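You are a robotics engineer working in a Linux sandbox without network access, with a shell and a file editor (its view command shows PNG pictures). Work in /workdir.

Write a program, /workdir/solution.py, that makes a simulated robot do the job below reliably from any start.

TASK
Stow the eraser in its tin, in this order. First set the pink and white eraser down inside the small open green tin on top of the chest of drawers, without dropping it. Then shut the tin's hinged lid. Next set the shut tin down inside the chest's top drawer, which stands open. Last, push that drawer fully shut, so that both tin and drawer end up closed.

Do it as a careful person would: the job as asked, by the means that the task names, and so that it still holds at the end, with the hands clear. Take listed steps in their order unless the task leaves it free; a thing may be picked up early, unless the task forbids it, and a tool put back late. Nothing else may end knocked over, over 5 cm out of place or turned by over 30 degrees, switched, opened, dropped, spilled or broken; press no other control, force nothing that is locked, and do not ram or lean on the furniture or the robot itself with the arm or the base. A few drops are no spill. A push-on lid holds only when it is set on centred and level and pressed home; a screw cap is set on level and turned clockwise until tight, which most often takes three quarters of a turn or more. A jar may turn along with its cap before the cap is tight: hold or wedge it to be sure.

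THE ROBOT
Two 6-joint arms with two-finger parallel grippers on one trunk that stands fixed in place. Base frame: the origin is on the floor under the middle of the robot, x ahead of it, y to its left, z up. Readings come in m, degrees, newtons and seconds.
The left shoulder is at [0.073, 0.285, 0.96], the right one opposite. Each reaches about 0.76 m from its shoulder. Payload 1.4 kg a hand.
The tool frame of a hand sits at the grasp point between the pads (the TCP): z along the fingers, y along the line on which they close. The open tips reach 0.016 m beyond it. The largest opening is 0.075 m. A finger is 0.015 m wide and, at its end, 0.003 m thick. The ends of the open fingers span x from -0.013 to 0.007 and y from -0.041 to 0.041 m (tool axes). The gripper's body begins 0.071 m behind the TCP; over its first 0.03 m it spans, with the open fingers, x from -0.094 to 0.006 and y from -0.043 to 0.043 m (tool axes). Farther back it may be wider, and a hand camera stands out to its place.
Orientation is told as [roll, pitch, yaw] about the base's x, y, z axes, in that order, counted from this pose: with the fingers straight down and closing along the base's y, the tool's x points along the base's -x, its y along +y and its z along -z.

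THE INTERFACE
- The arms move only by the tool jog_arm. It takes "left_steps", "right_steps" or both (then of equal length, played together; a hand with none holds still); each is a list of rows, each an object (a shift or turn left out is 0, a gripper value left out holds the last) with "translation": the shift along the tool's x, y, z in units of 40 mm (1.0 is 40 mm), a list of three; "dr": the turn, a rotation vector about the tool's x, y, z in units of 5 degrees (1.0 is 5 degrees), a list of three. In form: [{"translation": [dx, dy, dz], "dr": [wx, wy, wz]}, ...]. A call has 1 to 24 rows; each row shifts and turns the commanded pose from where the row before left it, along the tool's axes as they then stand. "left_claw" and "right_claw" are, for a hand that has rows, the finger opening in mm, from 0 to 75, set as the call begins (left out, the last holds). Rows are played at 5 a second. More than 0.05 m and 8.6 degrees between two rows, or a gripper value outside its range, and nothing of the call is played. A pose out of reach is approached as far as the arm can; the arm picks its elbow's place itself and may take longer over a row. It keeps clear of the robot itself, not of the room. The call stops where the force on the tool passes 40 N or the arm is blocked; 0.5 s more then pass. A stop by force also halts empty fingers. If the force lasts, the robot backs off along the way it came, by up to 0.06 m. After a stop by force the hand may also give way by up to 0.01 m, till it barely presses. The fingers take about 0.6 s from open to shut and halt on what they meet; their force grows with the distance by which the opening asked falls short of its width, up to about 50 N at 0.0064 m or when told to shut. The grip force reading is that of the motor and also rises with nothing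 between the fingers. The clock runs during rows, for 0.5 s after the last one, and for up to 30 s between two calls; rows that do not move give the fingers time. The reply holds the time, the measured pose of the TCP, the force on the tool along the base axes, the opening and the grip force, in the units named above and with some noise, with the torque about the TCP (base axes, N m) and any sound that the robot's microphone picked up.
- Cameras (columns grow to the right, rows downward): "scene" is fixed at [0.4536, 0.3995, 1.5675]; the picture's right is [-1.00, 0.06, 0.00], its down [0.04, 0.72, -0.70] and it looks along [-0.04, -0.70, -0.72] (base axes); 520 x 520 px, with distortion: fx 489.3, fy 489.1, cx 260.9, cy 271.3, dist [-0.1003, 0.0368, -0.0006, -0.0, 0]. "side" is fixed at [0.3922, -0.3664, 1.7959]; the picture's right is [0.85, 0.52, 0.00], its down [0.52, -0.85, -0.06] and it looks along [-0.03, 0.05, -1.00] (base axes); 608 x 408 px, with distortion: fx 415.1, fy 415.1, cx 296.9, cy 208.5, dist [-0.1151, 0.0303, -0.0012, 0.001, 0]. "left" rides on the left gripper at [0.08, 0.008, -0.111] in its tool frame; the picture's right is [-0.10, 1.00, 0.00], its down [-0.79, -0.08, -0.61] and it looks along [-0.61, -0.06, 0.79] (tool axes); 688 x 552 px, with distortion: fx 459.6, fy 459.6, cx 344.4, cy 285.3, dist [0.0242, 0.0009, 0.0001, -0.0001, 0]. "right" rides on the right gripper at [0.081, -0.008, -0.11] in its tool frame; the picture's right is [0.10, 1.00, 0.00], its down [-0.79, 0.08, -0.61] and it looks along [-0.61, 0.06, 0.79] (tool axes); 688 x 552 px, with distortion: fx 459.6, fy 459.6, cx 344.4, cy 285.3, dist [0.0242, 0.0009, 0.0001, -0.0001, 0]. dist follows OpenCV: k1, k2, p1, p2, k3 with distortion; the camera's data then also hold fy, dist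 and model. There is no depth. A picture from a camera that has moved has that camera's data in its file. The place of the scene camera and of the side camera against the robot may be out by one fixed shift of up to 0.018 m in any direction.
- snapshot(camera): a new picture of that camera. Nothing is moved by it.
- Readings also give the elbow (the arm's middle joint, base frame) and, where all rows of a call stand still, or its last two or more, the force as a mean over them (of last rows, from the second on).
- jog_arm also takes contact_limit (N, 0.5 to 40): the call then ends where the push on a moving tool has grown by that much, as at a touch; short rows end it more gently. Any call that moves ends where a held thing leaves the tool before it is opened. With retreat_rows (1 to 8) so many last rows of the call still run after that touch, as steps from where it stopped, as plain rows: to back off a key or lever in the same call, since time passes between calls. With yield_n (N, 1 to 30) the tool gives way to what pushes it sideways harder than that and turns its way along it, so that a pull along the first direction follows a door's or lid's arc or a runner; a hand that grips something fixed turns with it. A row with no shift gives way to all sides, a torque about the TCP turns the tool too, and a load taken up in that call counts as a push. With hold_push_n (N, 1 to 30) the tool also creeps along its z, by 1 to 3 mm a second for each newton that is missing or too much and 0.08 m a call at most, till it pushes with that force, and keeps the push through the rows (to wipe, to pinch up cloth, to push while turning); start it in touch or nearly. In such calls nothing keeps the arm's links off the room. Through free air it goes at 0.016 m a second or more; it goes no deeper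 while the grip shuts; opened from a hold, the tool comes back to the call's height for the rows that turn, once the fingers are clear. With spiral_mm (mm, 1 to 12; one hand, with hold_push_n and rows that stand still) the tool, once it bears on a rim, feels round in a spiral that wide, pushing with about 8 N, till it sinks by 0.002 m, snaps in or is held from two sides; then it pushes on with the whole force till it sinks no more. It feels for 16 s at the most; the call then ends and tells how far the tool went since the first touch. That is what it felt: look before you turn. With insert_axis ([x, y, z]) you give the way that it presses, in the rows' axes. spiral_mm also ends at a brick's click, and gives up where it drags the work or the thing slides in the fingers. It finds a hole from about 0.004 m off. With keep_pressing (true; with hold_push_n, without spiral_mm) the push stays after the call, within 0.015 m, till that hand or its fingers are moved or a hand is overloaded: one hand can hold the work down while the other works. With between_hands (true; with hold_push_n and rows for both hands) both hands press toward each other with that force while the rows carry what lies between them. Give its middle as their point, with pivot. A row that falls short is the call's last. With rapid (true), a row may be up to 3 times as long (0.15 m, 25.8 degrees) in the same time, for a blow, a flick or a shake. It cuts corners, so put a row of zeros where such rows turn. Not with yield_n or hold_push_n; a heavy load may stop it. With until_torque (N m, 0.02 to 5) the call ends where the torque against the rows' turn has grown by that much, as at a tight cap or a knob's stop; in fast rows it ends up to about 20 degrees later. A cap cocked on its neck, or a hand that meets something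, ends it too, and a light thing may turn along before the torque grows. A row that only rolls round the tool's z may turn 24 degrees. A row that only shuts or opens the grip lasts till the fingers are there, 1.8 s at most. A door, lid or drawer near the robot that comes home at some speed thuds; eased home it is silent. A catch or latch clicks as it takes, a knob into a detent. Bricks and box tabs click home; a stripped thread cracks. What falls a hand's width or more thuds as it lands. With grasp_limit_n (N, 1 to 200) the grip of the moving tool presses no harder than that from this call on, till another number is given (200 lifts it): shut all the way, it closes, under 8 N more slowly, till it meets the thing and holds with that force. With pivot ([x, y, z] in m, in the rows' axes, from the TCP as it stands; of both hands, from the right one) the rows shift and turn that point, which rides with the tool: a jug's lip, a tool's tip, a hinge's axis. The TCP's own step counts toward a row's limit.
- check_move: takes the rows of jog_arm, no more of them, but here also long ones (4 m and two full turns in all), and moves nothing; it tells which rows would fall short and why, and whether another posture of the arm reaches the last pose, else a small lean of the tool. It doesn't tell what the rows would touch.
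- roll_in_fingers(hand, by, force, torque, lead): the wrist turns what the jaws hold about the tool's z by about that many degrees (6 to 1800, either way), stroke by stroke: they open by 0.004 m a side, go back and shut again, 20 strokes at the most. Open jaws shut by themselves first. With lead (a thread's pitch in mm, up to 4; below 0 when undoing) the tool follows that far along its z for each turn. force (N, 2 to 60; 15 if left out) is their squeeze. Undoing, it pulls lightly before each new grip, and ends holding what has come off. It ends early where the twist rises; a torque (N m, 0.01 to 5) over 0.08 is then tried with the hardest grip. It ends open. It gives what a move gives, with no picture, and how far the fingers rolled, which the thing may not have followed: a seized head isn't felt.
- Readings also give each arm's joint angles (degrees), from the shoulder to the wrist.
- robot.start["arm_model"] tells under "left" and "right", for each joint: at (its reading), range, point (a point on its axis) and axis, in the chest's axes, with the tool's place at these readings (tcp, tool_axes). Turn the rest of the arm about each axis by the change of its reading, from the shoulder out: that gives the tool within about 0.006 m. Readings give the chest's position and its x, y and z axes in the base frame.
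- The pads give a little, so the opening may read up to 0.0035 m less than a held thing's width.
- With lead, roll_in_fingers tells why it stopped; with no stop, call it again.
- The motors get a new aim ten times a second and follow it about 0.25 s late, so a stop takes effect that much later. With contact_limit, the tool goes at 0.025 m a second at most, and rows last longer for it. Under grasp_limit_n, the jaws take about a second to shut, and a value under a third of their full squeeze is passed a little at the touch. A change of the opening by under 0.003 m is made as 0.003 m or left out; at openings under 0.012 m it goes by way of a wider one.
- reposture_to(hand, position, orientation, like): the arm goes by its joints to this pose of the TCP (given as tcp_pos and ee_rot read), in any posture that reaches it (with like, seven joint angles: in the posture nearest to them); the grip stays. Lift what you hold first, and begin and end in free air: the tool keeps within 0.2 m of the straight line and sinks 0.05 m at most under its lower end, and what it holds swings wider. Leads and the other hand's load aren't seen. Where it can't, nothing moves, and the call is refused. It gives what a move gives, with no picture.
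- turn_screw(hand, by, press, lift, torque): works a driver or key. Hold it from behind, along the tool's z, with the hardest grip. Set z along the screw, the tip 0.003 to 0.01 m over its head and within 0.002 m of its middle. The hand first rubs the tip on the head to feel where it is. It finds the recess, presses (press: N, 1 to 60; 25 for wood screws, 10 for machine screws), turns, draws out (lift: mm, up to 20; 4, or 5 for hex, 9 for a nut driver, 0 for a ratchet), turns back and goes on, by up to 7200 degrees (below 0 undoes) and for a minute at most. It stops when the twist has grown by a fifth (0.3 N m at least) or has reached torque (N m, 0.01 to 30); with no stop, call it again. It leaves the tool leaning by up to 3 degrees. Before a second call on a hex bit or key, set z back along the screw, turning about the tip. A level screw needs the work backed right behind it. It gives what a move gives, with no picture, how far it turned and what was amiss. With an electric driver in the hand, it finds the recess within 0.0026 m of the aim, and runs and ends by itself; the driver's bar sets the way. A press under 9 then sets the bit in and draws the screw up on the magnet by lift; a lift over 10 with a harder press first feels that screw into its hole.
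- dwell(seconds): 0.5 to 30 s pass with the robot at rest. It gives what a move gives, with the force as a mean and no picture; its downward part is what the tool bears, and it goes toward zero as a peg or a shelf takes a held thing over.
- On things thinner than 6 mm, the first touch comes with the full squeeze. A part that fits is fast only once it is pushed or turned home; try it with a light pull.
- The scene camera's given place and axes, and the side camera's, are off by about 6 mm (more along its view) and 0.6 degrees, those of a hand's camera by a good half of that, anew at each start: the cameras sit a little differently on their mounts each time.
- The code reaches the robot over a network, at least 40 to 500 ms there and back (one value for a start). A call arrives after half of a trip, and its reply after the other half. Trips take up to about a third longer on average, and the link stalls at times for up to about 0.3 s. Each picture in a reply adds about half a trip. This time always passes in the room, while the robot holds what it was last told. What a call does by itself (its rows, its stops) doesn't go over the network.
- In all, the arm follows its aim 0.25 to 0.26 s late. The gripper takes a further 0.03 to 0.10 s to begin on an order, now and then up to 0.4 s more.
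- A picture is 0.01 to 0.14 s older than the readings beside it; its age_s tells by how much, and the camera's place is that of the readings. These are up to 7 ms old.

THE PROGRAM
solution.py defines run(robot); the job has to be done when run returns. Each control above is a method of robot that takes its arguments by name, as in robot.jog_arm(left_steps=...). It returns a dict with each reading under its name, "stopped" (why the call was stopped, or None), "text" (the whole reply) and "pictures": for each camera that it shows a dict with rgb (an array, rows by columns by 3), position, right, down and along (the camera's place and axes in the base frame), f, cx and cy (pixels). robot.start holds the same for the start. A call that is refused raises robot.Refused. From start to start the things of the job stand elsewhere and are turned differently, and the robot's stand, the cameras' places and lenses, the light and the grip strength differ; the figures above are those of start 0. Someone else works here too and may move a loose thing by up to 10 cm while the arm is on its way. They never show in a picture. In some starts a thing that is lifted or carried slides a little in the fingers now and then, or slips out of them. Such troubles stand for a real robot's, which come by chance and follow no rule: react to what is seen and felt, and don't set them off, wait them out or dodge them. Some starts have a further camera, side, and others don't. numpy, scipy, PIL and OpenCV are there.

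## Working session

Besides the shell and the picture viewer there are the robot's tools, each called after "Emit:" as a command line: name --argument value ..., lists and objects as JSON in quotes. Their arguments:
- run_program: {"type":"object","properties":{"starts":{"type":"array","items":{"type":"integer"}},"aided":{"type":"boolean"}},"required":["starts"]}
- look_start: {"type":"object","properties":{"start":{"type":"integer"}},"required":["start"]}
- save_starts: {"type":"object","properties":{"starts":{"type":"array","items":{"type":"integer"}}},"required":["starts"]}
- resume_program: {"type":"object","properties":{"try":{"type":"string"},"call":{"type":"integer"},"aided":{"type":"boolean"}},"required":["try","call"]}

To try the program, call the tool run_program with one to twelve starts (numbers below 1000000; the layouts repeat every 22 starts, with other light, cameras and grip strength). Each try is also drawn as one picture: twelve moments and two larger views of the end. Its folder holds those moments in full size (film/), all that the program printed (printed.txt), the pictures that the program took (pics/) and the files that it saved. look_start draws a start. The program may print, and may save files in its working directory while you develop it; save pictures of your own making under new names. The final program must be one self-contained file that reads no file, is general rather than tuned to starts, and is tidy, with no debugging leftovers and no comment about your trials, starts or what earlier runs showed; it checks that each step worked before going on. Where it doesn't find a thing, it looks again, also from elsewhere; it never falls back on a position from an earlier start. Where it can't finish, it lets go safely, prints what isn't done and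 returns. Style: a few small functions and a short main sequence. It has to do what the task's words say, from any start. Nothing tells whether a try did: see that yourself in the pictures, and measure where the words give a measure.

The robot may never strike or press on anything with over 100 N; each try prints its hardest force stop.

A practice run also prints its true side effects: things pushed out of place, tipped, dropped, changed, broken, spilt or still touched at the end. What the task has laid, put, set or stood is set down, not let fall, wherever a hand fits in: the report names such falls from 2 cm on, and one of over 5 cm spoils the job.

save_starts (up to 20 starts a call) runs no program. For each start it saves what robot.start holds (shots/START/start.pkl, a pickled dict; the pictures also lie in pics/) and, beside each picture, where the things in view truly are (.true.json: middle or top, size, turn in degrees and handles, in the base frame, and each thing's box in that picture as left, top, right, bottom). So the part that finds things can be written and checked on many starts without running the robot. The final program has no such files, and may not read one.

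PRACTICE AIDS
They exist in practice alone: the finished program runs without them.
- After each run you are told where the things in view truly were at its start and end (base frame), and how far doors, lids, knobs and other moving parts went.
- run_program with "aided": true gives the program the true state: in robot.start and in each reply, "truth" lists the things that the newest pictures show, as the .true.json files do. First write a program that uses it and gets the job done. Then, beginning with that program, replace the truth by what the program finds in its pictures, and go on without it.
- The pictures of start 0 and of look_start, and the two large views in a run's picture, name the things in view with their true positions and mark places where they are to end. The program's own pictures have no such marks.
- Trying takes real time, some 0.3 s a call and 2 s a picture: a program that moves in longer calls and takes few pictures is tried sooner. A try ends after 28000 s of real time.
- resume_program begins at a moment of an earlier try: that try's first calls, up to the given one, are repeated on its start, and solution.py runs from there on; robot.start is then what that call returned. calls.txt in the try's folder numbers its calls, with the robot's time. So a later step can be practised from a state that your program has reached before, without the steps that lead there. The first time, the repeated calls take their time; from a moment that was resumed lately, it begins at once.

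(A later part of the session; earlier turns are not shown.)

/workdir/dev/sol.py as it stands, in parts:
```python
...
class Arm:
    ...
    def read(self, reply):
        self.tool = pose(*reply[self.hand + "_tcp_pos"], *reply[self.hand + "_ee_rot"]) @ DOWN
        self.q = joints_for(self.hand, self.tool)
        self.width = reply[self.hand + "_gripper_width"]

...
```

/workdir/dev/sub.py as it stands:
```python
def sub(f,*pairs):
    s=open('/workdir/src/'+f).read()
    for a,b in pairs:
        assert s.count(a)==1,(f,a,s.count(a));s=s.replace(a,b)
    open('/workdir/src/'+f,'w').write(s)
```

```bash
cd /workdir; cat src/g_*.py src/h_*.py 2>/dev/null
```

```text
# ---------------------------------------------------------------- looking, picking up and setting down

HOVER = 0.13
SIDES = (0, 70, -70, 35, -35, 90, -90, 0, 60, -60, 20, -20)
SEARCH = list(itertools.product((-0.05, 0.13, 0.31), (-0.27, -0.09, 0.09, 0.27)))


def feasible(plan, what):
    """The pose of a plan, if there is one."""
    if plan[1] is None:
        raise Trouble(f"the arm finds no way {what}")
    return plan[1]


class Job:
    """The robot, what it knows, and the moves that the steps share."""

    def __init__(self, robot):
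        self.robot, self.scene, self.arm = robot, Scene(), None
        self.fixed = [camera for camera in ("scene", "side") if camera in robot.start["pictures"]]
        self.newest = {camera: Picture(camera, robot.start["pictures"][camera]) for camera in self.fixed}
        self.good_views, self.held_width = 0, 0

    def picture(self, camera):
        self.newest[camera] = Picture(camera, self.robot.snapshot(camera=camera)["pictures"][camera])
        return self.newest[camera]

    def survey(self):
        """Look through the fixed cameras; tells what they show unmoved."""
        steady, moved = set(), set()
        for camera in self.fixed:
            self.scene.update(self.picture(camera))
            steady, moved = steady | self.scene.steady, moved | self.scene.seen - self.scene.steady
        return steady - moved

    def look(self):
        """Look through the hand's camera. Until the arm's errors are known, the fixed cameras vouch for the things."""
        for _ in range(3):
            picture = self.picture(self.arm.hand)
            trusted = self.survey() if self.good_views < 2 else set()
            if self.good_views >= 2 or "tin" in trusted:
                break
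        self.scene.update(picture, trusted)
        self.good_views += "tin" in self.scene.steady

    def move(self, waypoints, speed, touching=False):
        """Follow the waypoints, and make sure that nothing was in the way and that nothing was lost."""
        scene, stopped = self.scene, self.arm.follow(waypoints, speed, touching)
        if scene.held and self.arm.width < self.held_width - 0.008:
            name = scene.held
            scene.leave(floor_under(scene.tool()[:3, 3]))
            raise Trouble(f"the {name} slipped out of the fingers")
        if stopped and not touching:
            raise Trouble(stopped)

    def travel(self, goal):
        """Go to a pose by a free route, or as near to it in lean as the reach allows."""
        planner = Planner(self.scene, self.arm.width)
        self.move(planner.route(self.arm.q, planner.raised(goal, -1)), 0.1 if self.scene.held else 0.15)

    def slide(self, *goals, speed=0.05, touching=False):
        """Move the tool straight from goal to goal."""
        planner = Planner(self.scene, self.arm.width)
        self.move([q for a, b in zip((planner.tool, *goals), goals) for q in planner.straight(a, b)], speed, touching)

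    def settle(self, goal):
        """Slide to a pose, and again while the joints' friction keeps the hand off it."""
        for _ in range(4):
            self.slide(goal, speed=0.03)
            if math.dist(self.scene.tool()[:3, 3], goal[:3, 3]) < 0.0035:
                return

    def press(self, start, way):
        """Push along a way from this pose in small steps, until the tool lags behind and gets no further."""
        for depth in np.arange(0, 0.03, 0.005):
            goal, before = pose(*depth * np.array(way)) @ start, self.scene.tool()
            self.slide(goal, speed=0.015, touching=True)
            after = self.scene.tool()
            if (after - before)[:3, 3] @ way < 0.002 and (goal - after)[:3, 3] @ way > 0.007:
                return

    def rise(self, height=0.06):
        """Take the hand straight up to this height, if it is lower."""
        planner = Planner(self.scene, self.arm.width)
        if planner.tool[2, 3] < height - 0.01:
            self.slide(planner.raised(planner.tool, height), speed=0.08)

    def look_at(self, point, side=0, height=HOVER):
        """Look down on a point, the hand turned about this far from the way the arm points; tells what was seen."""
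        def path_of(extra, back, lean):
            above = pose(*point, height, yaw=planner.bearing(point) + side + extra)
            tool = planner.leaned(above @ pose(-back) @ DOWN, lean)
            return [pose(*tool[:2, 2] * height / tool[2, 2]) @ tool]

        planner, point = Planner(self.scene, self.arm.width), np.array(point[:2])
        options = [(abs(extra) / 3 + 200 * abs(back) + abs(lean), extra, back, lean) for extra in range(-60, 61, 20)
                   for back in (-0.03, 0, 0.03, 0.07, 0.1) for lean in range(-18, 50, 6)]
        view = planner.choose(options, path_of, 0.01)[1]
        if view is None:
            return set()
        self.travel(view)
        self.look()
        return self.scene.seen

    def find(self, name, views=1):
        """Look at a thing from one side after another, or search for it, until enough pictures agree on its place."""
        scene, misses = self.scene, 0
        search = itertools.cycle(sorted(SEARCH, key=lambda point: math.dist(point, scene.tool()[:2, 3])))
        for side in SIDES:
            if name in (self.look_at(scene[name], side) if name in scene.known else self.look_at(next(search))):
                views -= name in scene.steady
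                if views == 0:
                    return
            else:
                misses += 1
                if misses % 5 == 0:
                    scene.known.discard(name)
                self.survey()
        raise Trouble(f"the {name} is not to be seen")

    def approach(self, plan, heights, landmark):
        """Come down in stages over the planned pose, looking and planning anew at each until the plan holds."""
        goal = plan()
        for height in heights:
            for _ in range(3):
                self.travel(up(goal, height))
                self.look()
                if landmark not in self.scene.seen and landmark not in self.survey():
                    raise Trouble(f"the {landmark} is not where it was")
                last, goal = goal, plan()
                shift, turn = np.linalg.norm(step_between(last, goal), axis=1)
                if shift < 0.006 and turn < 7:
                    break
            else:
                raise Trouble(f"the {landmark} does not keep still")
        return goal

    def pick_up(self, name, place):
        """Grip a thing in a way that suits its place, and lift it a little."""
        def plan():
            tool = feasible(plan_grip(scene, name, place), f"to grip the {name}")
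            arm.grip(open_width(name, inv(tool) @ scene.frame(name)))
            return tool

        scene, arm = self.scene, self.arm
        goal = self.approach(plan, (0.07, 0.035), name)
        self.slide(up(goal, 0.008), speed=0.04)
        self.settle(goal)
        arm.grip(0, grasp_limit_n=20)
        if not -0.005 < arm.width - span(name, inv(goal) @ scene.frame(name)) < 0.009:
            arm.grip(open_width(name, inv(goal) @ scene.frame(name)))
            raise Trouble(f"the fingers missed the {name}")
        scene.take(name)
        self.held_width = arm.width
        self.slide(up(goal, 0.025), touching=True)
        gripped = scene[name].copy()
        self.look()
        if name not in scene.seen or distance_moved(name, gripped, scene[name]) > 0.012:
            self.slide(up(goal, 0.012), speed=0.02, touching=True)
            self.release(floor_under(goal[:3, 3]))
            raise Trouble(f"the {name} slid in the fingers")

    def release(self, floor):
        name = self.scene.held
        self.arm.grip(max(self.held_width + 0.001, span(name, DOWN @ self.scene.frame(name))) + PLAY[name])
        self.scene.leave(floor)

    def plan_place(self, place):
        return place(self.scene, self.scene.held, DOWN @ self.scene.frame(self.scene.held))

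    def set_down(self, place, heights, landmark):
        """Lower the held thing until it rests in its place, let go, lift the fingers off it and look at it."""
        scene, name = self.scene, self.scene.held
        goal = self.approach(lambda: feasible(self.plan_place(place), f"to set the {name} down"), heights, landmark)
        floor = carry(goal @ DOWN, corners(name, scene[name]))[:, 2].min()
        self.slide(up(goal, 0.025), speed=0.04)
        self.slide(up(goal, -0.002), speed=0.02, touching=True)
        if scene.tool()[2, 3] > goal[2, 3] + 0.007:
            raise Trouble(f"the {name} met something before its place")
        self.release(floor)
        self.slide(up(goal, 0.035), speed=0.04)
        self.rise(min(floor + 0.167, 0.07))
        self.look()

    def put_aside(self):
        self.set_down(place_on_top, (0.035,), self.scene.held)


# ---------------------------------------------------------------- the steps; each tells whether it finds its work done

def choose_arm(robot, scene):
    """The arm that is nearer to the things; the other one swings aside."""
    places = carry(scene.frame("chest"), [scene[name][:3] if name in scene.known else (0.1, 0, 0) for name in TRACKED])
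    near, far = sorted(SHOULDER, key=lambda hand: np.linalg.norm(places - SHOULDER[hand][:3, 3], axis=1).max())
    idle = Arm(robot, far)
    if idle.q[0] * idle.tool[1, 3] < 0 or abs(idle.tool[1, 3]) < 0.25:
        idle.follow([idle.q * [0, 1, 1, 1, 1, 0]])
    return Arm(robot, near)


def get_ready(job):
    """Find the chest, learn the arm's errors on the tin, see what stands behind it, and check the chest's corner."""
    scene = job.scene
    yaws = scene["chest"][5] + np.arange(-6, 7) if job.good_views else range(-75, 76)
    chest = find_chest(job.newest.values(), yaws)
    agreed = np.all(np.abs(chest - scene["chest"]) < [0.015, 0.015, 1, 1, 1, 2.5, 0.012])
    if agreed and job.good_views >= 3 and "finger" in scene.known:
        return True
    scene.restart(chest)
    job.good_views = 0
    job.survey()
    job.arm = scene.arm = job.arm or choose_arm(job.robot, scene)
    job.find("tin", views=3)
    for x, y in ((0.33, 0.25), (0.02, 0.36)):
        job.look_at((x, math.copysign(y, scene["tin"][1])), height=0.24)
    job.survey()
    return False


def eraser_in_tin(scene):
    inside = carry(inv(scene.frame("tin")), corners("eraser", scene["eraser"]))
    return np.all(np.abs(inside[:, :2]) < TIN.half[:2] + 0.003)


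def stow_eraser(job):
    scene = job.scene
    if not scene.held:
        job.arm.grip(0.046)
        if not {"eraser", "tin"} <= scene.steady:
            job.find("eraser")
        if eraser_in_tin(scene):
            return "tin" in scene.seen
        job.pick_up("eraser", place_in_tin)
    elif "tin" not in scene.steady:
        job.find("tin")
    if job.plan_place(place_in_tin)[1] is None:
        job.put_aside()
    else:
        job.set_down(place_in_tin, (0.07, 0.04), "tin")
    return False


def shut_lid(job):
    scene = job.scene
    if scene["tin"][6] < 10:
        job.arm.grip(0.071)
        job.find("tin", views=2)
        if scene["tin"][6] < 4:
            return True
    job.arm.grip(0)
    goal = job.approach(lambda: feasible(plan_lid(scene), "behind the lid"), (0.045,), "tin")
    path = lid_path(scene, goal)
    job.slide(path[0])
    job.slide(*path[1:-2], speed=0.04, touching=True)
    job.slide(*path[-2:], speed=0.012, touching=True)
    job.press(up(path[-1], -0.005), (0, 0, -1))
    scene.reset("tin", np.r_[scene["tin"][:6], 0], [0.003, 0.003, 0, 0, 0, 3, 10])
    scene.shut_away.add("eraser")
    job.rise(0.09)
    return False


def stow_tin(job):
    scene = job.scene
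    if not scene.held:
        if "tin" not in scene.seen:
            job.find("tin")
        if scene["tin"][2] < DRAWER_FLOOR / 2:
            return True
        job.pick_up("tin", place_in_drawer)
    if job.plan_place(place_in_drawer)[1] is None:
        job.put_aside()
    else:
        job.set_down(place_in_drawer, (0.17, 0.14), "chest")
    return False


def shut_drawer(job):
    """Push the front in with the fingertips until it gives no further; where they then stand tells if it is shut."""
    scene = job.scene
    job.arm.grip(0)
    path = feasible(plan_push(scene), "to push the drawer")
    job.travel(path[0])
    job.slide(*path[1:-1], pose(-0.005) @ path[-1], speed=0.04, touching=True)
    job.press(path[-1], (1, 0, 0))
    left_open = drawer_face(0) - carry(scene.tool(), fingertips(0))[:, 0].max()
    scene["chest"][6] = max(left_open, 0)
    job.slide(pose(-0.04) @ scene.tool())
    job.rise(0.05)
    return abs(left_open) < 0.007


# ---------------------------------------------------------------- main sequence

STEPS = [(get_ready, "find the things"), (stow_eraser, "set the eraser down in the tin"), (shut_lid, "shut the lid"),
         (stow_tin, "set the tin down in the drawer"), (shut_drawer, "push the drawer shut")]


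def see_through(job, step, rounds=8):
    """Repeat a step until it finds its work done; after trouble, draw back and look round first."""
    upset = False
    for _ in range(rounds):
        try:
            if upset and job.arm:
                job.rise()
                job.survey()
            upset = False
            if step(job):
                return True
        except (Trouble, job.robot.Refused, ValueError, cv2.error) as trouble:
            print("Trying again:", trouble)
            upset = True
    return False


def let_go(job):
    """Set down what the hand holds and draw back."""
    if job.scene.held:
        job.put_aside()
    if job.arm:
        job.rise(HOVER)
    return True


def run(robot):
    job = Job(robot)
    for index, (step, _) in enumerate(STEPS):
        if not see_through(job, step):
            see_through(job, let_go, rounds=3)
            print("Not done:", ", ".join(words for _, words in STEPS[index:]))
            return
    print("Done: the eraser is in the shut tin, and the tin in the shut drawer.")
```

```bash
cd /workdir; cat src/e_arm.py; cat dev/hook.py; cat dev/mock.py; cat dev/sub.py
```

```text
# ---------------------------------------------------------------- moving the arm

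class Arm:
    """Drives one arm through joint angles, making up for the friction in its joints."""

    FRICTION = np.array([0.17, 0.5, 0.27, 0.2, 0.2, 0.25])

    def __init__(self, robot, hand):
        self.robot, self.hand = robot, hand
        self.read(robot.start)
        self.aim, self.claw = self.tool, 75
        self.way, self.bias = np.zeros(6), np.zeros(6)
        self.mount = inv(self.tool) @ Picture(hand, robot.start["pictures"][hand]).frame

    def read(self, reply):
        self.tool = pose(*reply[self.hand + "_tcp_pos"], *reply[self.hand + "_ee_rot"]) @ DOWN
        self.q = joints_for(self.hand, self.tool)
        self.width = reply[self.hand + "_gripper_width"]

    def jog(self, goals, **options):
        """Command these poses, a row each; tells why the rows were stopped, if they were."""
        for first in range(0, len(goals), 24):
            rows, aim = [], self.aim
            for goal in goals[first:first + 24]:
                shift, turn = step_between(aim, goal)
                share = 1 / max(1, np.linalg.norm(shift) / 0.045, np.linalg.norm(turn) / 8)
                rows.append({"translation": (share * shift / 0.04).round(6).tolist(),
                             "dr": (share * turn / 5).round(6).tolist()})
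                aim = blend(aim, goal, share)
            reply = self.robot.jog_arm(**{self.hand + "_steps": rows, self.hand + "_claw": self.claw}, **options)
            self.read(reply)
            self.aim = self.tool if reply["stopped"] else aim
            if reply["stopped"]:
                return reply["stopped"]
        return None

    def follow(self, waypoints, speed=0.15, touching=False):
        """Go through these joint readings. In free air, learn from how far short of the last one the arm rests."""
        goals, last = [], self.q
        for q in between(self.hand, [self.q, *waypoints], speed / 5):
            self.way = np.where(np.abs(q - last) > 0.04, np.sign(q - last), self.way)
            goals.append(links(self.hand, q + self.bias + self.way * self.FRICTION)[-1])
            last = q
        stopped = self.jog(goals + goals[-1:])
        if not stopped and not touching:
            if np.abs(last - self.q).max() > 5:
                self.aim = self.tool
                return "the arm fell short of its aim"
            self.bias += (last - self.q).clip(-0.7, 0.7)
        return stopped

    def grip(self, width, **options):
        if self.claw != 1000 * width:
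            self.claw = 1000 * width
            self.jog([self.aim] * 6, **options)


def between(hand, waypoints, step):
    """Joint angles along straight joint moves, with the tool going at most about this far from one to the next."""
    path = []
    for a, b in zip(waypoints, waypoints[1:]):
        tools = [links(hand, q)[-1] for q in np.linspace(a, b, 5)]
        shift, turn = np.linalg.norm([step_between(*pair) for pair in zip(tools, tools[1:])], axis=2).max(axis=0)
        count = math.ceil(4 * max(shift / step, turn / min(6.5, 300 * step), 0.01))
        path += list(np.linspace(a, b, count + 1)[1:])
    return path


# ---------------------------------------------------------------- planning

BEHIND_CHEST = Box((0.45, 1), (-1, 1), (-1, 1))
MUG_HANDLE_SWEEP = Box((-0.078, 0.078), (-0.078, 0.078), (0.015, 0.085), 0.078)
TIN_WALLS = [Box((-0.04, 0.04), (0.0225, 0.0275), (0, 0.026)), Box((-0.04, 0.04), (-0.0275, -0.0225), (0, 0.026)),
             Box((0.035, 0.04), (-0.025, 0.025), (0, 0.026)), Box((-0.04, -0.035), (-0.025, 0.025), (0, 0.026))]


def hand_spheres(width):
    """Spheres (x, y, z, radius) that cover the hand with a little to spare, in the tool frame."""
    z, back, front, thickness = np.array(FINGER[::-1]).T
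    spheres = [(x, side * (width / 2 + y), level, np.interp(level, (-0.07, -0.01), (0.003, 0)))
               for level in np.linspace(-0.07, FINGER_TIP, 15) for side in (-1, 1)
               for x in np.linspace(np.interp(level, z, back), np.interp(level, z, front), 7)
               for y in (0, np.interp(level, z, thickness))]
    spheres += [(x, y, level, 0.013) for x in np.linspace(-0.09, -0.003, 6) for y in np.linspace(-0.033, 0.033, 5)
                for level in (-0.07, -0.095)]
    spheres += [(-0.044, 0, level, 0.036) for level in np.linspace(-0.19, -0.11, 4)]
    spheres += [(x, 0, -0.118, 0.016) for x in (0.01, 0.035, 0.06)] + [(0.085, 0, -0.118, 0.034)]
    return np.array(spheres)


class Planner:
    """Checks poses of the tool, given in the chest's frame, for reach and for room."""

    def __init__(self, scene, width, without=None, opening=None):
        self.hand, self.chest, self.tool = scene.arm.hand, scene.frame("chest"), scene.tool()
        self.offsets = scene["joints"][:6].copy()
        self.shoulder = (inv(self.chest) @ SHOULDER[self.hand])[:3, 3]
        self.spheres = hand_spheres(width)
        drawer = pose(-scene["chest"][6] if opening is None else -opening)
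        self.mug = scene.frame("mug") if "mug" in scene.known else pose(z=-1)
        self.boxes = [(pose(), CHEST_TOP, 0), (pose(), BEHIND_CHEST, 0.02)]
        self.boxes += [(inv(self.chest), box, 0.02) for box in (PLATFORM, COLUMN)]
        self.boxes += [(inv(self.chest) @ SHOULDER[hand], PARKED_ARM, 0) for hand in SHOULDER if hand != self.hand]
        self.boxes += [(drawer, box, 0.001) for box in [DRAWER_FRONT, *DRAWER_WALLS]]
        for name in scene.known & set(SHAPES) - {scene.held, without, "eraser"}:
            margin = 0 if name == "tin" else 0.012
            for frame, box in parts(name, scene[name]):
                self.boxes += [(frame, wall, margin) for wall in (TIN_WALLS if box is TIN else [box])]
        load = carry(DOWN, corners(scene.held, scene[scene.held])[::3]) if scene.held else np.zeros((0, 3))
        self.load = np.c_[load, np.zeros(len(load))]

    def joints(self, tool, margin):
        """Joint readings that bring the tool there and stay this far inside their ranges, or None."""
        q, (low, high) = joints_for(self.hand, self.chest @ tool), JOINT_RANGE + self.offsets
        if q is None or np.any((q < low + margin) | (q > high - margin)):
            return None
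        return q - self.offsets

    def room(self, path, loaded=False):
        """The least distance between the arm and the things around it along these joint readings."""
        spheres = np.vstack([self.spheres, self.load]) if loaded else self.spheres
        centres, radii = [], []
        for q in path:
            _, elbow, forearm, _, tool = inv(self.chest) @ links(self.hand, q + self.offsets)
            centres += [carry(tool, spheres[:, :3]), np.linspace(elbow[:3, 3], forearm[:3, 3], 5),
                        carry(forearm, [(-0.05, 0, WRIST), (-0.08, 0, WRIST)])]
            radii += [spheres[:, 3], [0.045] * 5, [0.038] * 2]
        centres, radii = np.vstack(centres), np.concatenate(radii)
        handle, *gaps = [(box.distance(carry(inv(frame), centres)) - radii).min() - margin
                         for frame, box, margin in [(self.mug, MUG_HANDLE_SWEEP, 0), *self.boxes]]
        # The mug's handle may point any way: where it might be is shunned, but not ruled out.
        return min(max(handle, handle / 40), *gaps)

    def choose(self, options, path_of, wanted):
        """Of (cost, ...) options, the cheapest whose path is in reach and has room: (cost, first pose of that path)."""
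        best = (math.inf, None)
        for cost, *details in sorted(options, key=lambda option: option[0]):
            if cost >= best[0]:
                break
            tools = path_of(*details)
            path = list(itertools.takewhile(lambda q: q is not None, (self.joints(tool, 4) for tool in tools)))
            if len(path) == len(tools):
                room = self.room(path)
                cost += 5000 * max(wanted - room, 0) + min(np.linalg.norm(step_between(self.tool, tools[0])[1]), 20) / 8
                if room > -0.001 and cost < best[0]:
                    best = cost, tools[0]
        return best

    def bearing(self, point):
        x, y = point[:2] - self.shoulder[:2]
        return math.degrees(math.atan2(y, x))

    def leaned(self, tool, angle):
        """The pose with the fingers swung this far away from the shoulder."""
        outward = pose(*tool[:3, 3], yaw=self.bearing(tool[:3, 3]))
        return outward @ pose(pitch=-angle) @ inv(outward) @ tool

    def raised(self, tool, height):
        """The pose lifted to at least this height, leaning as little as its reach allows."""
        lifted = up(tool, max(height - tool[2, 3], 0))
        leaning = (self.leaned(lifted, angle) for angle in sorted(range(-30, 50), key=abs))
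        return next((option for option in leaning if self.joints(option, 3) is not None), tool)

    def straight(self, start, goal):
        """Waypoints that keep the tool on the straight line, unless it has to turn far."""
        shift, turn = step_between(start, goal)
        count = math.ceil(np.linalg.norm(shift) / 0.025 + 1e-6) if np.linalg.norm(turn) < 45 else 1
        waypoints = [self.joints(blend(start, goal, share), 0) for share in np.linspace(0, 1, count + 1)[1:]]
        if waypoints[-1] is None:
            raise Trouble("a pose is out of reach")
        return [q for q in waypoints if q is not None]

    def route(self, q, goal):
        """Waypoints from the present readings to the goal, no higher than is needed to clear everything."""
        routes = [self.straight(self.tool, goal)]
        enough = min(self.room([q, routes[0][-1]], True) - 0.002, 0.015)
        rooms = [self.room(between(self.hand, [q, *routes[0]], 0.008), True)]
        for height in (0.04, 0.06, 0.08, 0.11, 0.14, 0.17):
            if rooms[-1] > enough:
                break
            start, end = self.raised(self.tool, height), self.raised(goal, height)
            routes.append(self.straight(self.tool, start) + self.straight(start, end)[-1:] + self.straight(end, goal))
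            rooms.append(self.room(between(self.hand, [q, *routes[-1]], 0.008), True))
        if max(rooms) < min(enough, 0) - 0.003:
            raise Trouble("the way is blocked")
        return routes[np.argmax(rooms)]


# ======== DEV HOOKS
import pickle as _pk, time as _t, traceback as _tb, sys as _sys
np.set_printoptions(precision=1, suppress=True, linewidth=220)
_NOSIDE = False
_F = open('log.txt', 'w'); _N = [0]; _J = [None]; _REC = []; _TR = {}; _CASES = []
_pi = Picture.__init__
def _pinit(self, c, d): _pi(self, c, d); self._data = d
Picture.__init__ = _pinit
def _log(*a): print(*a, file=_F, flush=True)
def _where(): return '>'.join(f.name for f in _tb.extract_stack()[:-2] if f.filename == _tb.extract_stack()[-1].filename and not f.name.startswith('_') and f.name not in ('run', '<module>', 'see_through', 'move', 'travel', 'approach', 'slide'))
def _draw(S, p, z=1):
    im = np.clip(p.rgb[..., ::-1] * 1.4 * (0.7 + 0.3 * p.clear[..., None]), 0, 255).astype(np.uint8)
    names = [n for n in SHAPES if n in S.known and not (n == S.held and p.camera in ROW)]; F = S.frames(p, S.mean, names)
    for n in names:
        for f, (_, b) in zip(F[n], parts(n, S[n])):
            L = carry(f, b.points)
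            if L[:, 2].min() > .03: cv2.polylines(im, [cv2.convexHull(np.int32(p.pixels(L) * 8))], True, (255, 255, 0) if n in TRACKED else (255, 0, 255), 1, cv2.LINE_AA, 3)
    for n, (part, pts, inw, found) in getattr(S, 'debug', {}).items():
        for b in found: cv2.circle(im, tuple(np.int32(b * 8)), 8, (0, 0, 255), -1, cv2.LINE_AA, 3)
    return im
def _fmt(v): return '[%.1f %.1f %.1f|%.1f %.1f %.1f|%.1f]' % (*(v[:3] * 1e3), *v[3:])
def _state(S):
    import copy; A = S.arm
    return copy.deepcopy(dict(mean=S.mean, cov=S.cov, known=S.known, shut_away=S.shut_away, held=S.held, arm=A and dict(hand=A.hand, q=A.q, width=A.width, mount=A.mount)))
_mk = Scene.marks
def _marks(self, p, name, *a):
    r = _mk(self, p, name, *a); self.__dict__.setdefault('debug', {})[name] = r; return r
Scene.marks = _marks
_ft = Scene.fit
def _fit(self, *a):
    r = _ft(self, *a); self.__dict__.setdefault('fits', {}).update({n: (len(self.debug.get(n, [[]])[0]), int(v)) for n, v in r[2].items()}); return r
Scene.fit = _fit
_sv = Scene.solve
def _solve(self, *a):
    r = _sv(self, *a); self.costs = (self.costs + [int(r[0])])[-2 ** 4:] if len(a[0]) or not self.costs else [int(r[0])]; return r
Scene.solve = _solve
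_upd = Scene.update
def _update(self, p, *a, **k):
    self.debug = {}; self.fits = {}; self.costs = []; t = _t.time(); st = _state(self); r = _upd(self, p, *a, **k); _N[0] += 1
    _CASES.append(dict(n=_N[0], cam=p.camera, data=p._data, truth=_TR.get(id(p._data)), trusted=a[0] if a else set(), state=st, after=self.mean.copy()))
    cv2.imwrite('o%02d.jpg' % _N[0], _draw(self, p))
    _log('PIC', _N[0], p.camera, _where(), '%.1fs' % (_t.time() - t), 'seen', ''.join(sorted(x[0] for x in self.seen)), 'steady', ''.join(sorted(x[0] for x in self.steady)), min(self.costs or [0]), ' '.join(f'{n[0]}{v[1]}/{v[0]}' for n, v in self.fits.items()))
    _log('     tin', _fmt(self['tin']), 'er', _fmt(self['eraser']), 'open %.4f' % self['chest'][6], 'dq', self['joints'][:6], 'mt', self['mount'][:3] * 1e3, 'vw', self['view'][:3] * 1e3)
    return r
Scene.update = _update
_fol = Arm.follow
def _follow(self, w, *a, **k):
    r = _fol(self, w, *a, **k); S = _J[0].scene
    if len(w) and S.arm is self:
        C = inv(S.frame('chest')); e = (C @ self.tool)[:3, 3] - (C @ links(self.hand, w[-1])[-1])[:3, 3]; T = S.tool()
        _log('MOV', _where(), 't%.0f' % self.clock, 'STOP' if r else 'ok', 'at', T[:3, 3] * 1e3, unpose(T @ DOWN)[3:], 'err', e * 1e3, 'F', C[:3, :3] @ self.force, 'w %.1f' % (self.width * 1e3), 'q', self.q.round(), 'b', self.bias)
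    return r
Arm.follow = _follow
_rd = Arm.read
def _read(self, r):
    _rd(self, r); self.clock = r['clock']; self.force = np.array(r[self.hand + '_ft_force'])
    if r.get('stopped'): _log('   STOPPED', r['stopped'])
    for l in r.get('text', '').split('\n'):
        if any(k in l.lower() for k in ('sound', 'heard', 'click', 'thud', 'short')): _log('   TEXT', l[:200])
Arm.read = _read
_gr = Arm.grip
def _grip(self, *a, **k):
    c = self.claw; r = _gr(self, *a, **k)
    if c != self.claw: _log('GRIP', _where(), '%.1f' % self.claw, 'w %.1f' % (self.width * 1e3))
    return r
Arm.grip = _grip
_fc = find_chest
def find_chest(pics, yaws):
    t = _t.time(); r = _fc(pics, yaws); S = _J[0].scene
    _log('CHEST', [p.camera for p in pics], _fmt(r * [1, 1, 1, 1, 1, 1, 1e3]), 'diff', _fmt((r - S['chest']) * [1, 1, 1, 1, 1, 1, 1e3]), '%.1fs' % (_t.time() - t))
    return r
_ji = Job.__init__
def _jinit(self, robot): _J[0] = self; _ji(self, robot)
Job.__init__ = _jinit
class _Robot:
    def __init__(s, r):
        s._r = r; s.start = dict(r.start); s.Refused = r.Refused; _REC.append(('start', {}, r.start))
        if 'right' not in s.start.get('pictures', {}) or 'scene' not in s.start['pictures']:
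            s.start['pictures'] = {c: r.snapshot(camera=c)['pictures'][c] for c in ('scene', 'left', 'right')}
        if _NOSIDE: s.start['pictures'] = {k: v for k, v in r.start['pictures'].items() if k != 'side'}
    def __getattr__(s, n):
        def f(**k):
            r = getattr(s._r, n)(**k); _REC.append((n, k, r)); S = _J[0].scene
            if n == 'snapshot': _TR[id(r['pictures'][k['camera']])] = r.get('truth')
            if n == 'snapshot' and 'truth' in r and 'chest' in S.known:
                tr = r['truth']; tr = tr.get('things', tr) if isinstance(tr, dict) else tr
                _log('  TRUE', *[f"{t['name']}: {t.get('centre')} yaw {t.get('yaw')} tilt {t.get('tilt')};" if 'now' not in t else f"{t['name']}: {t['now']};" for t in tr if 'top' not in t and 'towel' not in t['name']])
            return r
        return f
_run = run
def run(robot):
    try: _run(_Robot(robot))
    except Exception: _log(_tb.format_exc()); print(_tb.format_exc()[-600:])
    finally: _pk.dump(_CASES, open('cases.pkl', 'wb'))
"""Kinematic stand-in: exercises the planning and the step logic without pictures."""
import sys,time,traceback; sys.path.insert(0,'dev')
import ds,sol; from sol import *
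np.set_printoptions(precision=0,suppress=True,linewidth=200)
class Rb:
    class Refused(Exception):pass
    def __init__(s,d):
        s.start=d;s.T={h:pose(*d[h+'_tcp_pos'],*d[h+'_ee_rot'])@DOWN for h in SHOULDER};s.w={h:.075 for h in SHOULDER};s.rows=0;s.ev=[];s.minroom=1
    def jog_arm(s,**k):
        h='left' if 'left_steps' in k else 'right';S=s.job.scene;r={'stopped':None}
        for row in k[h+'_steps']:
            st=pose(*np.array(row.get('translation',[0,0,0]))*.04);v=np.array(row.get('dr',[0.,0,0]))*5;st[:3,:3]=cv2.Rodrigues(np.radians(v))[0]
            if np.linalg.norm(st[:3,3])>.05 or np.linalg.norm(v)>8.6:s.ev.append('LONGROW')
            s.T[h]=s.T[h]@st;s.rows+=1
        T=s.T[h];s.w[h]=k[h+'_claw']/1e3
        if 'grasp_limit_n' in k:
            t=inv(S.frame('chest'))@T;n=min(('tin','eraser') if not S.shut_away else ('tin',),key=lambda n:np.linalg.norm(S[n][:3]-t[:3,3]));s.hw=span(n,inv(t)@S.frame(n));s.ev.append(f'{n[0]}{unpose(inv(S.frame(n))@t@DOWN)[3:]}')
        if k[h+'_claw']==0 and (S.held or 'grasp_limit_n' in k):s.w[h]=s.hw
        if S.held and k[h+'_claw']>0:s.ev.append(f'>{unpose(S.tool()@DOWN@S.frame(S.held))[:5]*[100,100,100,1,1]}')
        if s.job.arm and S.shut_away and not S.held and S['tin'][2]<-.1 and k[h+'_claw']==0:
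            x=carry(inv(S.frame('chest'))@T,fingertips(0))
            if x[:,2].min()<-.05 and x[:,0].max()>drawer_face(0):T=S.frame('chest')@pose(drawer_face(0)-x[:,0].max())@inv(S.frame('chest'))@T;s.push=unpose(inv(S.frame('chest'))@T@DOWN)*[100,100,100,1,1,1]
        u=unpose(T@DOWN);r.update({h+'_tcp_pos':u[:3],h+'_ee_rot':u[3:],h+'_gripper_width':s.w[h],h+'_ft_force':[0,0,0]});return r
def fake(self):
    S=self.scene;S.known.add('finger');S.seen={'tin','eraser','chest'};S.steady={'tin','eraser','chest'};self.robot.looks+=1;return S.steady
Job.look=Job.survey=fake;Arm.FRICTION=np.zeros(6)
def go(s,move=None,seed=0):
    d,T=ds.load(s);H,R=ds.chestframe(T);org=H+R@[.182,0,.8];yaw=np.degrees(np.arctan2(R[1,0],R[0,0]));rb=Rb(d);rb.looks=0;rb.push=''
    job=rb.job=Job(rb);S=job.scene;S.restart(np.r_[org,0,0,yaw,.17]);job.good_views=3;sol.find_chest=lambda *a:S['chest'];job.arm=S.arm=Arm(rb,'left' if yaw>10 else 'right')
    for n,k in(('tin','mint tin'),('eraser','eraser')):S.reset(n,np.r_[((T[k]['centre']-org)@R)[:2],0,0,0,T[k]['yaw']-yaw,105*(n=='tin')],[])
    S.reset('mug',[.356,-.282,0,0,0,210,0],[]);S.reset('stapler',[.342,-.12,0,0,0,10,0],[]);S.reset('bowl',[.088,.315,0,0,0,10,0],[])
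    if move:
        g=np.random.default_rng(seed+100*s);o=S[move].copy()
        for _ in range(99):
            a=g.uniform(0,7);S[move][:]=o+[*g.uniform(.06,.1)*np.array([np.cos(a),np.sin(a)]),0,0,0,g.uniform(-15,15),0];p=S[move][:2]
            if .03<p[0] and -.37<p[1]<-.1 and all(math.dist(p,S[n][:2])>.085 for n in SHAPES if n!=move):break
    t=time.time();msgs=[];sol.print=lambda *a:msgs.append(' '.join(map(str,a)).replace('Trying again: ',''));J=sol.Job;sol.Job=lambda r:job
    try:
        for pt in((.33,-.25),(.02,-.36)):job.look_at(pt,height=.24);rb.ev.append(f'v{unpose(S.tool()@DOWN)[[0,1,4]]*[100,100,1]}')
        sol.run(rb)
    except Exception:msgs.append(traceback.format_exc()[-500:])
    sol.Job=J
    print(s,f'{move} {p*100}' if move else '',f'{time.time()-t:.0f}s {rb.rows/5:.0f}s L{rb.looks}',*rb.ev,'push',rb.push,[m[:45] if 'File' not in m else m for m in dict.fromkeys(msgs) if not m.startswith('Done')] or '',flush=True)
if __name__=='__main__':
    for s in eval(sys.argv[1]):go(s,*sys.argv[2:3],*map(int,sys.argv[3:]))
def sub(f,*pairs):
    s=open('/workdir/src/'+f).read()
    for a,b in pairs:
        assert s.count(a)==1,(f,a,s.count(a));s=s.replace(a,b)
    open('/workdir/src/'+f,'w').write(s)
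```

```bash
cd /workdir; cat src/a_geom.py; ls -d */ | head -30; ls tries 2>/dev/null | tail -5
```

```text
"""Stow the eraser in its tin, shut the lid, set the tin in the drawer and push the drawer shut.

Lengths are in metres and angles in degrees; a pose is a 4 x 4 matrix.
"""
import functools
import itertools
import math

import cv2
import numpy as np
from scipy.fft import irfft2, rfft2
from scipy.spatial.transform import Rotation


class Trouble(Exception):
    """Something went otherwise than planned."""


# ---------------------------------------------------------------- geometry

def pose(x=0.0, y=0.0, z=0.0, roll=0.0, pitch=0.0, yaw=0.0):
    """A shift, and turns about the fixed x, y and z axes in that order."""
    a, b, c = math.radians(roll), math.radians(pitch), math.radians(yaw)
    sa, ca, sb, cb, sc, cc = math.sin(a), math.cos(a), math.sin(b), math.cos(b), math.sin(c), math.cos(c)
    return np.array([[cb * cc, sa * sb * cc - ca * sc, ca * sb * cc + sa * sc, x],
                     [cb * sc, sa * sb * sc + ca * cc, ca * sb * sc - sa * cc, y],
                     [-sb, sa * cb, ca * cb, z],
                     [0.0, 0.0, 0.0, 1.0]])


def unpose(frame):
    return np.r_[frame[:3, 3], Rotation.from_matrix(frame[:3, :3]).as_euler("xyz", degrees=True)]


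def carry(frame, points):
    return np.asarray(points) @ frame[:3, :3].T + frame[:3, 3]


def step_between(a, b):
    """Shift and rotation vector that lead from pose a to pose b, in a's axes."""
    step = inv(a) @ b
    return step[:3, 3], np.degrees(cv2.Rodrigues(step[:3, :3].copy())[0].ravel())


def blend(a, b, share):
    """The pose this share of the way from a to b."""
    shift, turn = step_between(a, b)
    step = pose(*share * shift)
    step[:3, :3] = cv2.Rodrigues(np.radians(share * turn))[0]
    return a @ step


def up(frame, height):
    return pose(z=height) @ frame


def ramp(value, zero, one):
    return np.clip((value - zero) / (one - zero), 0, 1)


def wrap(angle, period=360):
    return (angle + period / 2) % period - period / 2


inv = np.linalg.inv
DOWN = pose(pitch=180)


class Box:
    """A box with rounded upright corners and, if asked, a rounded foot and brim."""

    def __init__(self, xs, ys, zs, corner=0.0, foot=0.0, brim=0.0):
        self.low, self.high = np.transpose([xs, ys, zs])
        self.centre, self.half = (self.high + self.low) / 2, (self.high - self.low) / 2
        self.corner = corner
        around = np.radians(np.linspace(0, 90, 4) + np.c_[0:360:90]).ravel()
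        quarter = np.repeat([[1, 1], [-1, 1], [-1, -1], [1, -1]], 4, axis=0)
        rings = []
        for side, radius in ((-1, foot), (1, brim)):
            for tilt in np.radians([0, 45, 90]):
                out = (corner - radius * (1 - np.sin(tilt))) * np.c_[np.cos(around), np.sin(around)]
                height = side * (self.half[2] - radius * (1 - np.cos(tilt)))
                rings.append(np.c_[quarter * (self.half[:2] - corner) + out, np.full(16, height)])
        self.points = self.centre + np.unique(np.vstack(rings).round(6), axis=0)

    def distance(self, points):
        """Distance of the points from the surface, below zero inside."""
        x, y, z = (np.abs(points - self.centre) - self.half + [self.corner, self.corner, 0]).T
        flat = np.hypot(x.clip(0), y.clip(0)) + np.maximum(x, y).clip(max=0) - self.corner
        return np.hypot(flat.clip(0), z.clip(0)) + np.maximum(flat, z).clip(max=0)


# ---------------------------------------------------------------- shapes of the things

CHEST_HEIGHT = 0.80
# The chest's frame sits in the middle of its top's front edge, x pointing into the chest.
CHEST_TOP = Box((0, 0.448), (-0.4, 0.4), (-0.019, 0))
DRAWER_FRONT = Box((0.013, 0.030), (-0.39, 0.39), (-0.19, -0.0244))
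DRAWER_FLOOR = -0.147
DRAWER_WALLS = [Box((0.030, 0.042), (-0.356, 0.356), (-0.19, -0.055)),
                Box((0.030, 0.4), (-0.356, -0.3435), (-0.19, -0.055)),
                Box((0.030, 0.4), (0.3435, 0.356), (-0.19, -0.055))]
TIN = Box((-0.0369, 0.0369), (-0.0245, 0.0245), (0, 0.026), 0.0076, foot=0.004)
TIN_FLOOR = 0.002
HINGE = pose(0, 0.025, 0.026)
LID = Box((-0.0372, 0.0372), (-0.0499, -0.0001), (0.0005, 0.0083), 0.0035, 0.003, 0.003)
LID_OPEN = 105
ERASER = Box((-0.0275, 0.0275), (-0.012, 0.012), (0, 0.012))
PINK_PART = Box((-0.008, 0.0279), (-0.0121, 0.0121), (0, 0.0126))
SHAPES = {"tin": [TIN], "eraser": [PINK_PART],
          "mug": [Box((-0.04, 0.04), (-0.04, 0.04), (0, 0.095), 0.04)],
          "stapler": [Box((-0.07, 0.07), (-0.015, 0.015), (0.035, 0.053), 0.008)],
          "bowl": [Box((-0.078, 0.078), (-0.078, 0.078), (0, 0.061), 0.078, foot=0.03)]}
# Faces that do not show the thing's colour, each with the way it looks.
BLANKS = {"eraser": (PINK_PART.points[PINK_PART.points[:, 0] < 0], (-1, 0, 0)),
          "mug": (Box((-0.035, 0.035), (-0.035, 0.035), (0.095, 0.095), 0.035).points, (0, 0, 1))}
TRACKED = ("tin", "eraser")


def parts(name, state):
    """The boxes of a thing, each with its pose. A state is a pose's six numbers and a lid's angle or a squash."""
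    frame = pose(*state[:6])
    if name == "tin":
        return [(frame, TIN), (frame @ HINGE @ pose(roll=-state[6]), LID)]
    return [(frame @ np.diag([1, 1 - state[6], 1, 1]), box) for box in SHAPES[name]]


def bulk(name, state):
    """Like parts, but with the whole eraser instead of its pink part."""
    return [(pose(*state[:6]), ERASER)] if name == "eraser" else parts(name, state)


def corners(name, state):
    return np.vstack([carry(frame, box.points) for frame, box in bulk(name, state)])


# ---------------------------------------------------------------- shape of the robot

PLATFORM = Box((-0.06, 0.17), (-0.42, 0.42), (0.84, 0.9))
COLUMN = Box((-0.07, 0.07), (-0.07, 0.07), (0, 1.6), 0.07)
PARKED_ARM = Box((0, 0.42), (-0.08, 0.08), (0, 0.3))
SHOULDER = {"left": pose(0.06, 0.3, 0.96), "right": pose(0.06, -0.3, 0.96)}
UPPER_ARM, FOREARM, WRIST, TOOL = 0.264, (-0.06, 0.245), 0.074, pose(0.044, 0, 0.1663)
JOINT_RANGE = np.array([[-140, -88, 25, -88, -88, -118], [140, 118, 175, 88, 88, 118]])
FINGER_TIP = 0.0154
# Sections of a finger in the tool frame: z, back and front x, thickness.
FINGER = [(FINGER_TIP, -0.006, 0.0051, 0.0028), (-0.008, -0.029, 0.005, 0.0071),
          (-0.030, -0.060, 0.0065, 0.018), (-0.045, -0.098, 0.0065, 0.025), (-0.07, -0.098, 0.0065, 0.025)]


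def links(hand, q):
    """Poses of the shoulder, elbow, forearm's end, wrist and tool."""
    shoulder = SHOULDER[hand] @ pose(yaw=q[0]) @ pose(0.02, pitch=q[1])
    elbow = shoulder @ pose(z=UPPER_ARM, pitch=q[2])
    forearm = elbow @ pose(FOREARM[0], 0, FOREARM[1], pitch=q[3])
    wrist = forearm @ pose(z=WRIST, roll=q[4])
    return shoulder, elbow, forearm, wrist, wrist @ pose(yaw=q[5]) @ TOOL


def joints_for(hand, tool):
    """Joint angles that give this pose of the tool, or None if it is too far away."""
    wrist = inv(SHOULDER[hand]) @ tool @ inv(TOOL)
    swing = math.degrees(math.atan2(wrist[1, 3], wrist[0, 3]))
    m = pose(yaw=-swing) @ wrist
    lean = math.atan2(m[0, 2], m[2, 2])
    x, z = m[0, 3] - 0.02 - WRIST * math.sin(lean), m[2, 3] - WRIST * math.cos(lean)
    forearm = math.hypot(*FOREARM)
    bend = (x * x + z * z - UPPER_ARM ** 2 - forearm ** 2) / (2 * UPPER_ARM * forearm)
    if abs(bend) >= 1:
        return None
    bend = math.acos(bend)
    lift = math.atan2(x, z) - math.atan2(forearm * math.sin(bend), UPPER_ARM + forearm * math.cos(bend))
    bend -= math.atan2(*FOREARM)
    angles = [lift, bend, lean - lift - bend, -math.asin(np.clip(m[1, 2], -1, 1)), math.atan2(m[1, 0], m[1, 1])]
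    return np.r_[swing, np.degrees(angles[:2]), wrap(np.degrees(angles[2:]))]


def finger_corners(side, width, sections):
    return np.array([[x, side * (width / 2 + y), z] for z, back, front, thickness in sections
                     for x in (back, front) for y in (0, thickness)])


def fingertips(width):
    return np.vstack([finger_corners(side, width, FINGER[:2]) for side in (-1, 1)])

__pycache__/
dev/
pics/
runs/
shots/
src/
start0/
```

```bash
cd /workdir; export OMP_NUM_THREADS=1 OPENBLAS_NUM_THREADS=1
python - <<'E'
import sys; sys.path.insert(0,'dev')
from sub import sub
sub('e_arm.py',
("        self.aim, self.claw = self.tool, 75\n","        self.aim, self.claw, self.clicks = self.tool, 75, 0\n"),
("            self.read(reply)\n            self.aim = self.tool if","            self.read(reply)\n            self.clicks += \"click\" in reply[\"text\"]\n            self.aim = self.tool if"))
sub('g_job.py',
('''    """Push the front in with the fingertips until it gives no further; where they then stand tells if it is shut."""
    scene = job.scene
''','''    """Push the front in until it gives no further; the catch's click and the fingertips' place tell if it is shut."""
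    scene, clicks = job.scene, job.arm.clicks
'''),
("    return abs(left_open) < 0.007\n","    return abs(left_open) < (0.02 if job.arm.clicks > clicks else 0.007)\n"))
E
sed -i "s/r={'stopped':None}/r={'stopped':None,'text':''}/" dev/mock.py
bash dev/mk.sh; awk 'length>120' dev/sol.py; python dev/mock.py '[0,5]'; grep -h -i "click" runs/*/log.txt 2>/dev/null | sort | uniq -c | head; ls runs | tail -3
```

```text
0  7s 82s L17 v[ 22. -27. -24.] v[ -3. -36. -12.] e[ -0. -15. 180.] >[ 20. -19.   0.  -4.   0.] t[ 0. -5. -0.] >[ -6. -10. -15.  -0.  -0.] push [ -0.  -0.  -6. -46.  23. 110.] 
5  8s 82s L17 v[ 22. -25. -24.] v[ -0. -35.  -6.] e[ 0.  0. -0.] >[  3. -26.   0.  -4.  -0.] t[-0. -0.  0.] >[ -6.  -5. -15.   0.  -0.] push [ -0.   6.  -6. -46.  23. 110.] 
     83    TEXT heard: click
030_start255
031_start246
031_start250
```

Emit:
run_program --starts '[250,246]' --aided true

```text
start 250: the program ran to its end; ended at 213 s after 90 calls; force stops 0; side effects: none; picture: runs/032_start250/film.png
truly, at the start (base frame, m): eraser middle [0.539, -0.257, 0.806], turned 49.0 degrees; mint tin top [0.533, -0.143, 0.802], turned 173.0 degrees; mint tin lid middle [0.522, -0.178, 0.849], turned to 105.0 degrees (shut 0.0, open 105.0); mint tin middle [0.533, -0.143, 0.813], turned 163.0 degrees; top chest drawer inside top [0.537, -0.03, 0.653], turned -90.0 degrees; top chest drawer middle [0.477, -0.03, 0.679], slid to 0.17 (shut 0.0, open 0.343); wash bowl middle [0.575, 0.285, 0.83], turned 180.0 degrees; hairbrush middle [0.538, 0.16, 0.673], turned -90.0 degrees; face towel middle [0.66, 0.04, 0.803], its own corners [[0.801, 0.188, 0.803], [0.524, 0.182, 0.806], [0.523, -0.101, 0.803], [0.804, -0.091, 0.803]], 100% lying open
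truly, at the end (base frame, m): eraser middle [0.595, -0.129, 0.663], turned -86.0 degrees; mint tin lid middle [0.597, -0.129, 0.683], turned to -0.0 degrees (shut 0.0, open 105.0); mint tin middle [0.597, -0.129, 0.666], turned 91.0 degrees; top chest drawer middle [0.647, -0.03, 0.679], slid to -0.0 (shut 0.0, open 0.343); face towel middle [0.66, 0.04, 0.803], its own corners [[0.801, 0.188, 0.803], [0.524, 0.182, 0.806], [0.523, -0.101, 0.803], [0.804, -0.091, 0.803]], 100% lying open; wash bowl middle [0.575, 0.285, 0.83], turned 180.0 degrees; hairbrush middle [0.709, 0.16, 0.673], turned -90.0 degrees; second chest drawer middle [0.647, -0.03, 0.515], slid to 0.0 (shut 0.0, open 0.343); stapler middle [0.83, -0.15, 0.816], turned -170.0 degrees; stapler arm middle [0.829, -0.151, 0.841], turned to -0.0 degrees (shut 0.0, open 9.0)
truly, parts that move: mint tin lid turns from 0 (shut) to 105 (open) degrees: 105 at the start, -0 to 105 on the way, -0 at the end; top chest drawer slides from 0 (shut) to 343 (open) mm: 170 at the start, 0 to 170 on the way, -0 at the end; stapler arm turns from 0 (shut) to 9 (open) degrees: -0 at the start, -0 to -0 on the way, -0 at the end; second chest drawer slides from 0 (shut) to 343 (open) mm: 0 at the start, 0 to 0 on the way, 0 at the end; third chest drawer slides from 0 (shut) to 343 (open) mm: 0 at the start, 0 to 0 on the way, 0 at the end
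Done: the eraser is in the shut tin, and the tin in the shut drawer.

start 246: the program ran to its end; ended at 195 s after 134 calls; force stops 0; side effects: none; picture: runs/032_start246/film.png
truly, at the start (base frame, m): eraser middle [0.464, -0.478, 0.806], turned 16.0 degrees; mint tin top [0.578, -0.429, 0.802], turned -30.0 degrees; mint tin lid middle [0.602, -0.401, 0.849], turned to 105.0 degrees (shut 0.0, open 105.0); mint tin middle [0.578, -0.429, 0.813], turned -40.0 degrees; top chest drawer inside top [0.571, -0.26, 0.653], turned -135.0 degrees; top chest drawer middle [0.528, -0.217, 0.679], slid to 0.17 (shut 0.0, open 0.343)
truly, at the end (base frame, m): eraser middle [0.54, -0.376, 0.663], turned 45.0 degrees; mint tin top [0.539, -0.376, 0.654], turned 55.0 degrees; mint tin lid middle [0.539, -0.376, 0.683], turned to -0.0 degrees (shut 0.0, open 105.0); mint tin middle [0.539, -0.376, 0.666], turned 45.0 degrees; top chest drawer middle [0.649, -0.337, 0.679], slid to -0.0 (shut 0.0, open 0.343); face towel middle [0.707, -0.296, 0.803], its own corners [[0.912, -0.292, 0.803], [0.711, -0.1, 0.806], [0.51, -0.3, 0.803], [0.716, -0.491, 0.803]], 100% lying open; wash bowl middle [0.82, -0.064, 0.83], turned 135.0 degrees; hairbrush middle [0.827, -0.247, 0.673], turned -135.0 degrees; stapler middle [0.693, -0.552, 0.816], turned 145.0 degrees; second chest drawer middle [0.648, -0.337, 0.515], slid to 0.0 (shut 0.0, open 0.343); stapler arm middle [0.692, -0.551, 0.841], turned to -0.0 degrees (shut 0.0, open 9.0)
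truly, parts that move: mint tin lid turns from 0 (shut) to 105 (open) degrees: 105 at the start, -0 to 105 on the way, -0 at the end; top chest drawer slides from 0 (shut) to 343 (open) mm: 170 at the start, 0 to 170 on the way, -0 at the end; stapler arm turns from 0 (shut) to 9 (open) degrees: -0 at the start, -0 to -0 on the way, -0 at the end; second chest drawer slides from 0 (shut) to 343 (open) mm: 0 at the start, 0 to 0 on the way, 0 at the end; third chest drawer slides from 0 (shut) to 343 (open) mm: 0 at the start, 0 to 0 on the way, 0 at the end
Trying again: the tin is not where it was
Trying again: the tin is not where it was
Trying again: the tin is not where it was
Trying again: the tin is not where it was
Trying again: the tin is not where it was
Done: the eraser is in the shut tin, and the tin in the shut drawer.
```

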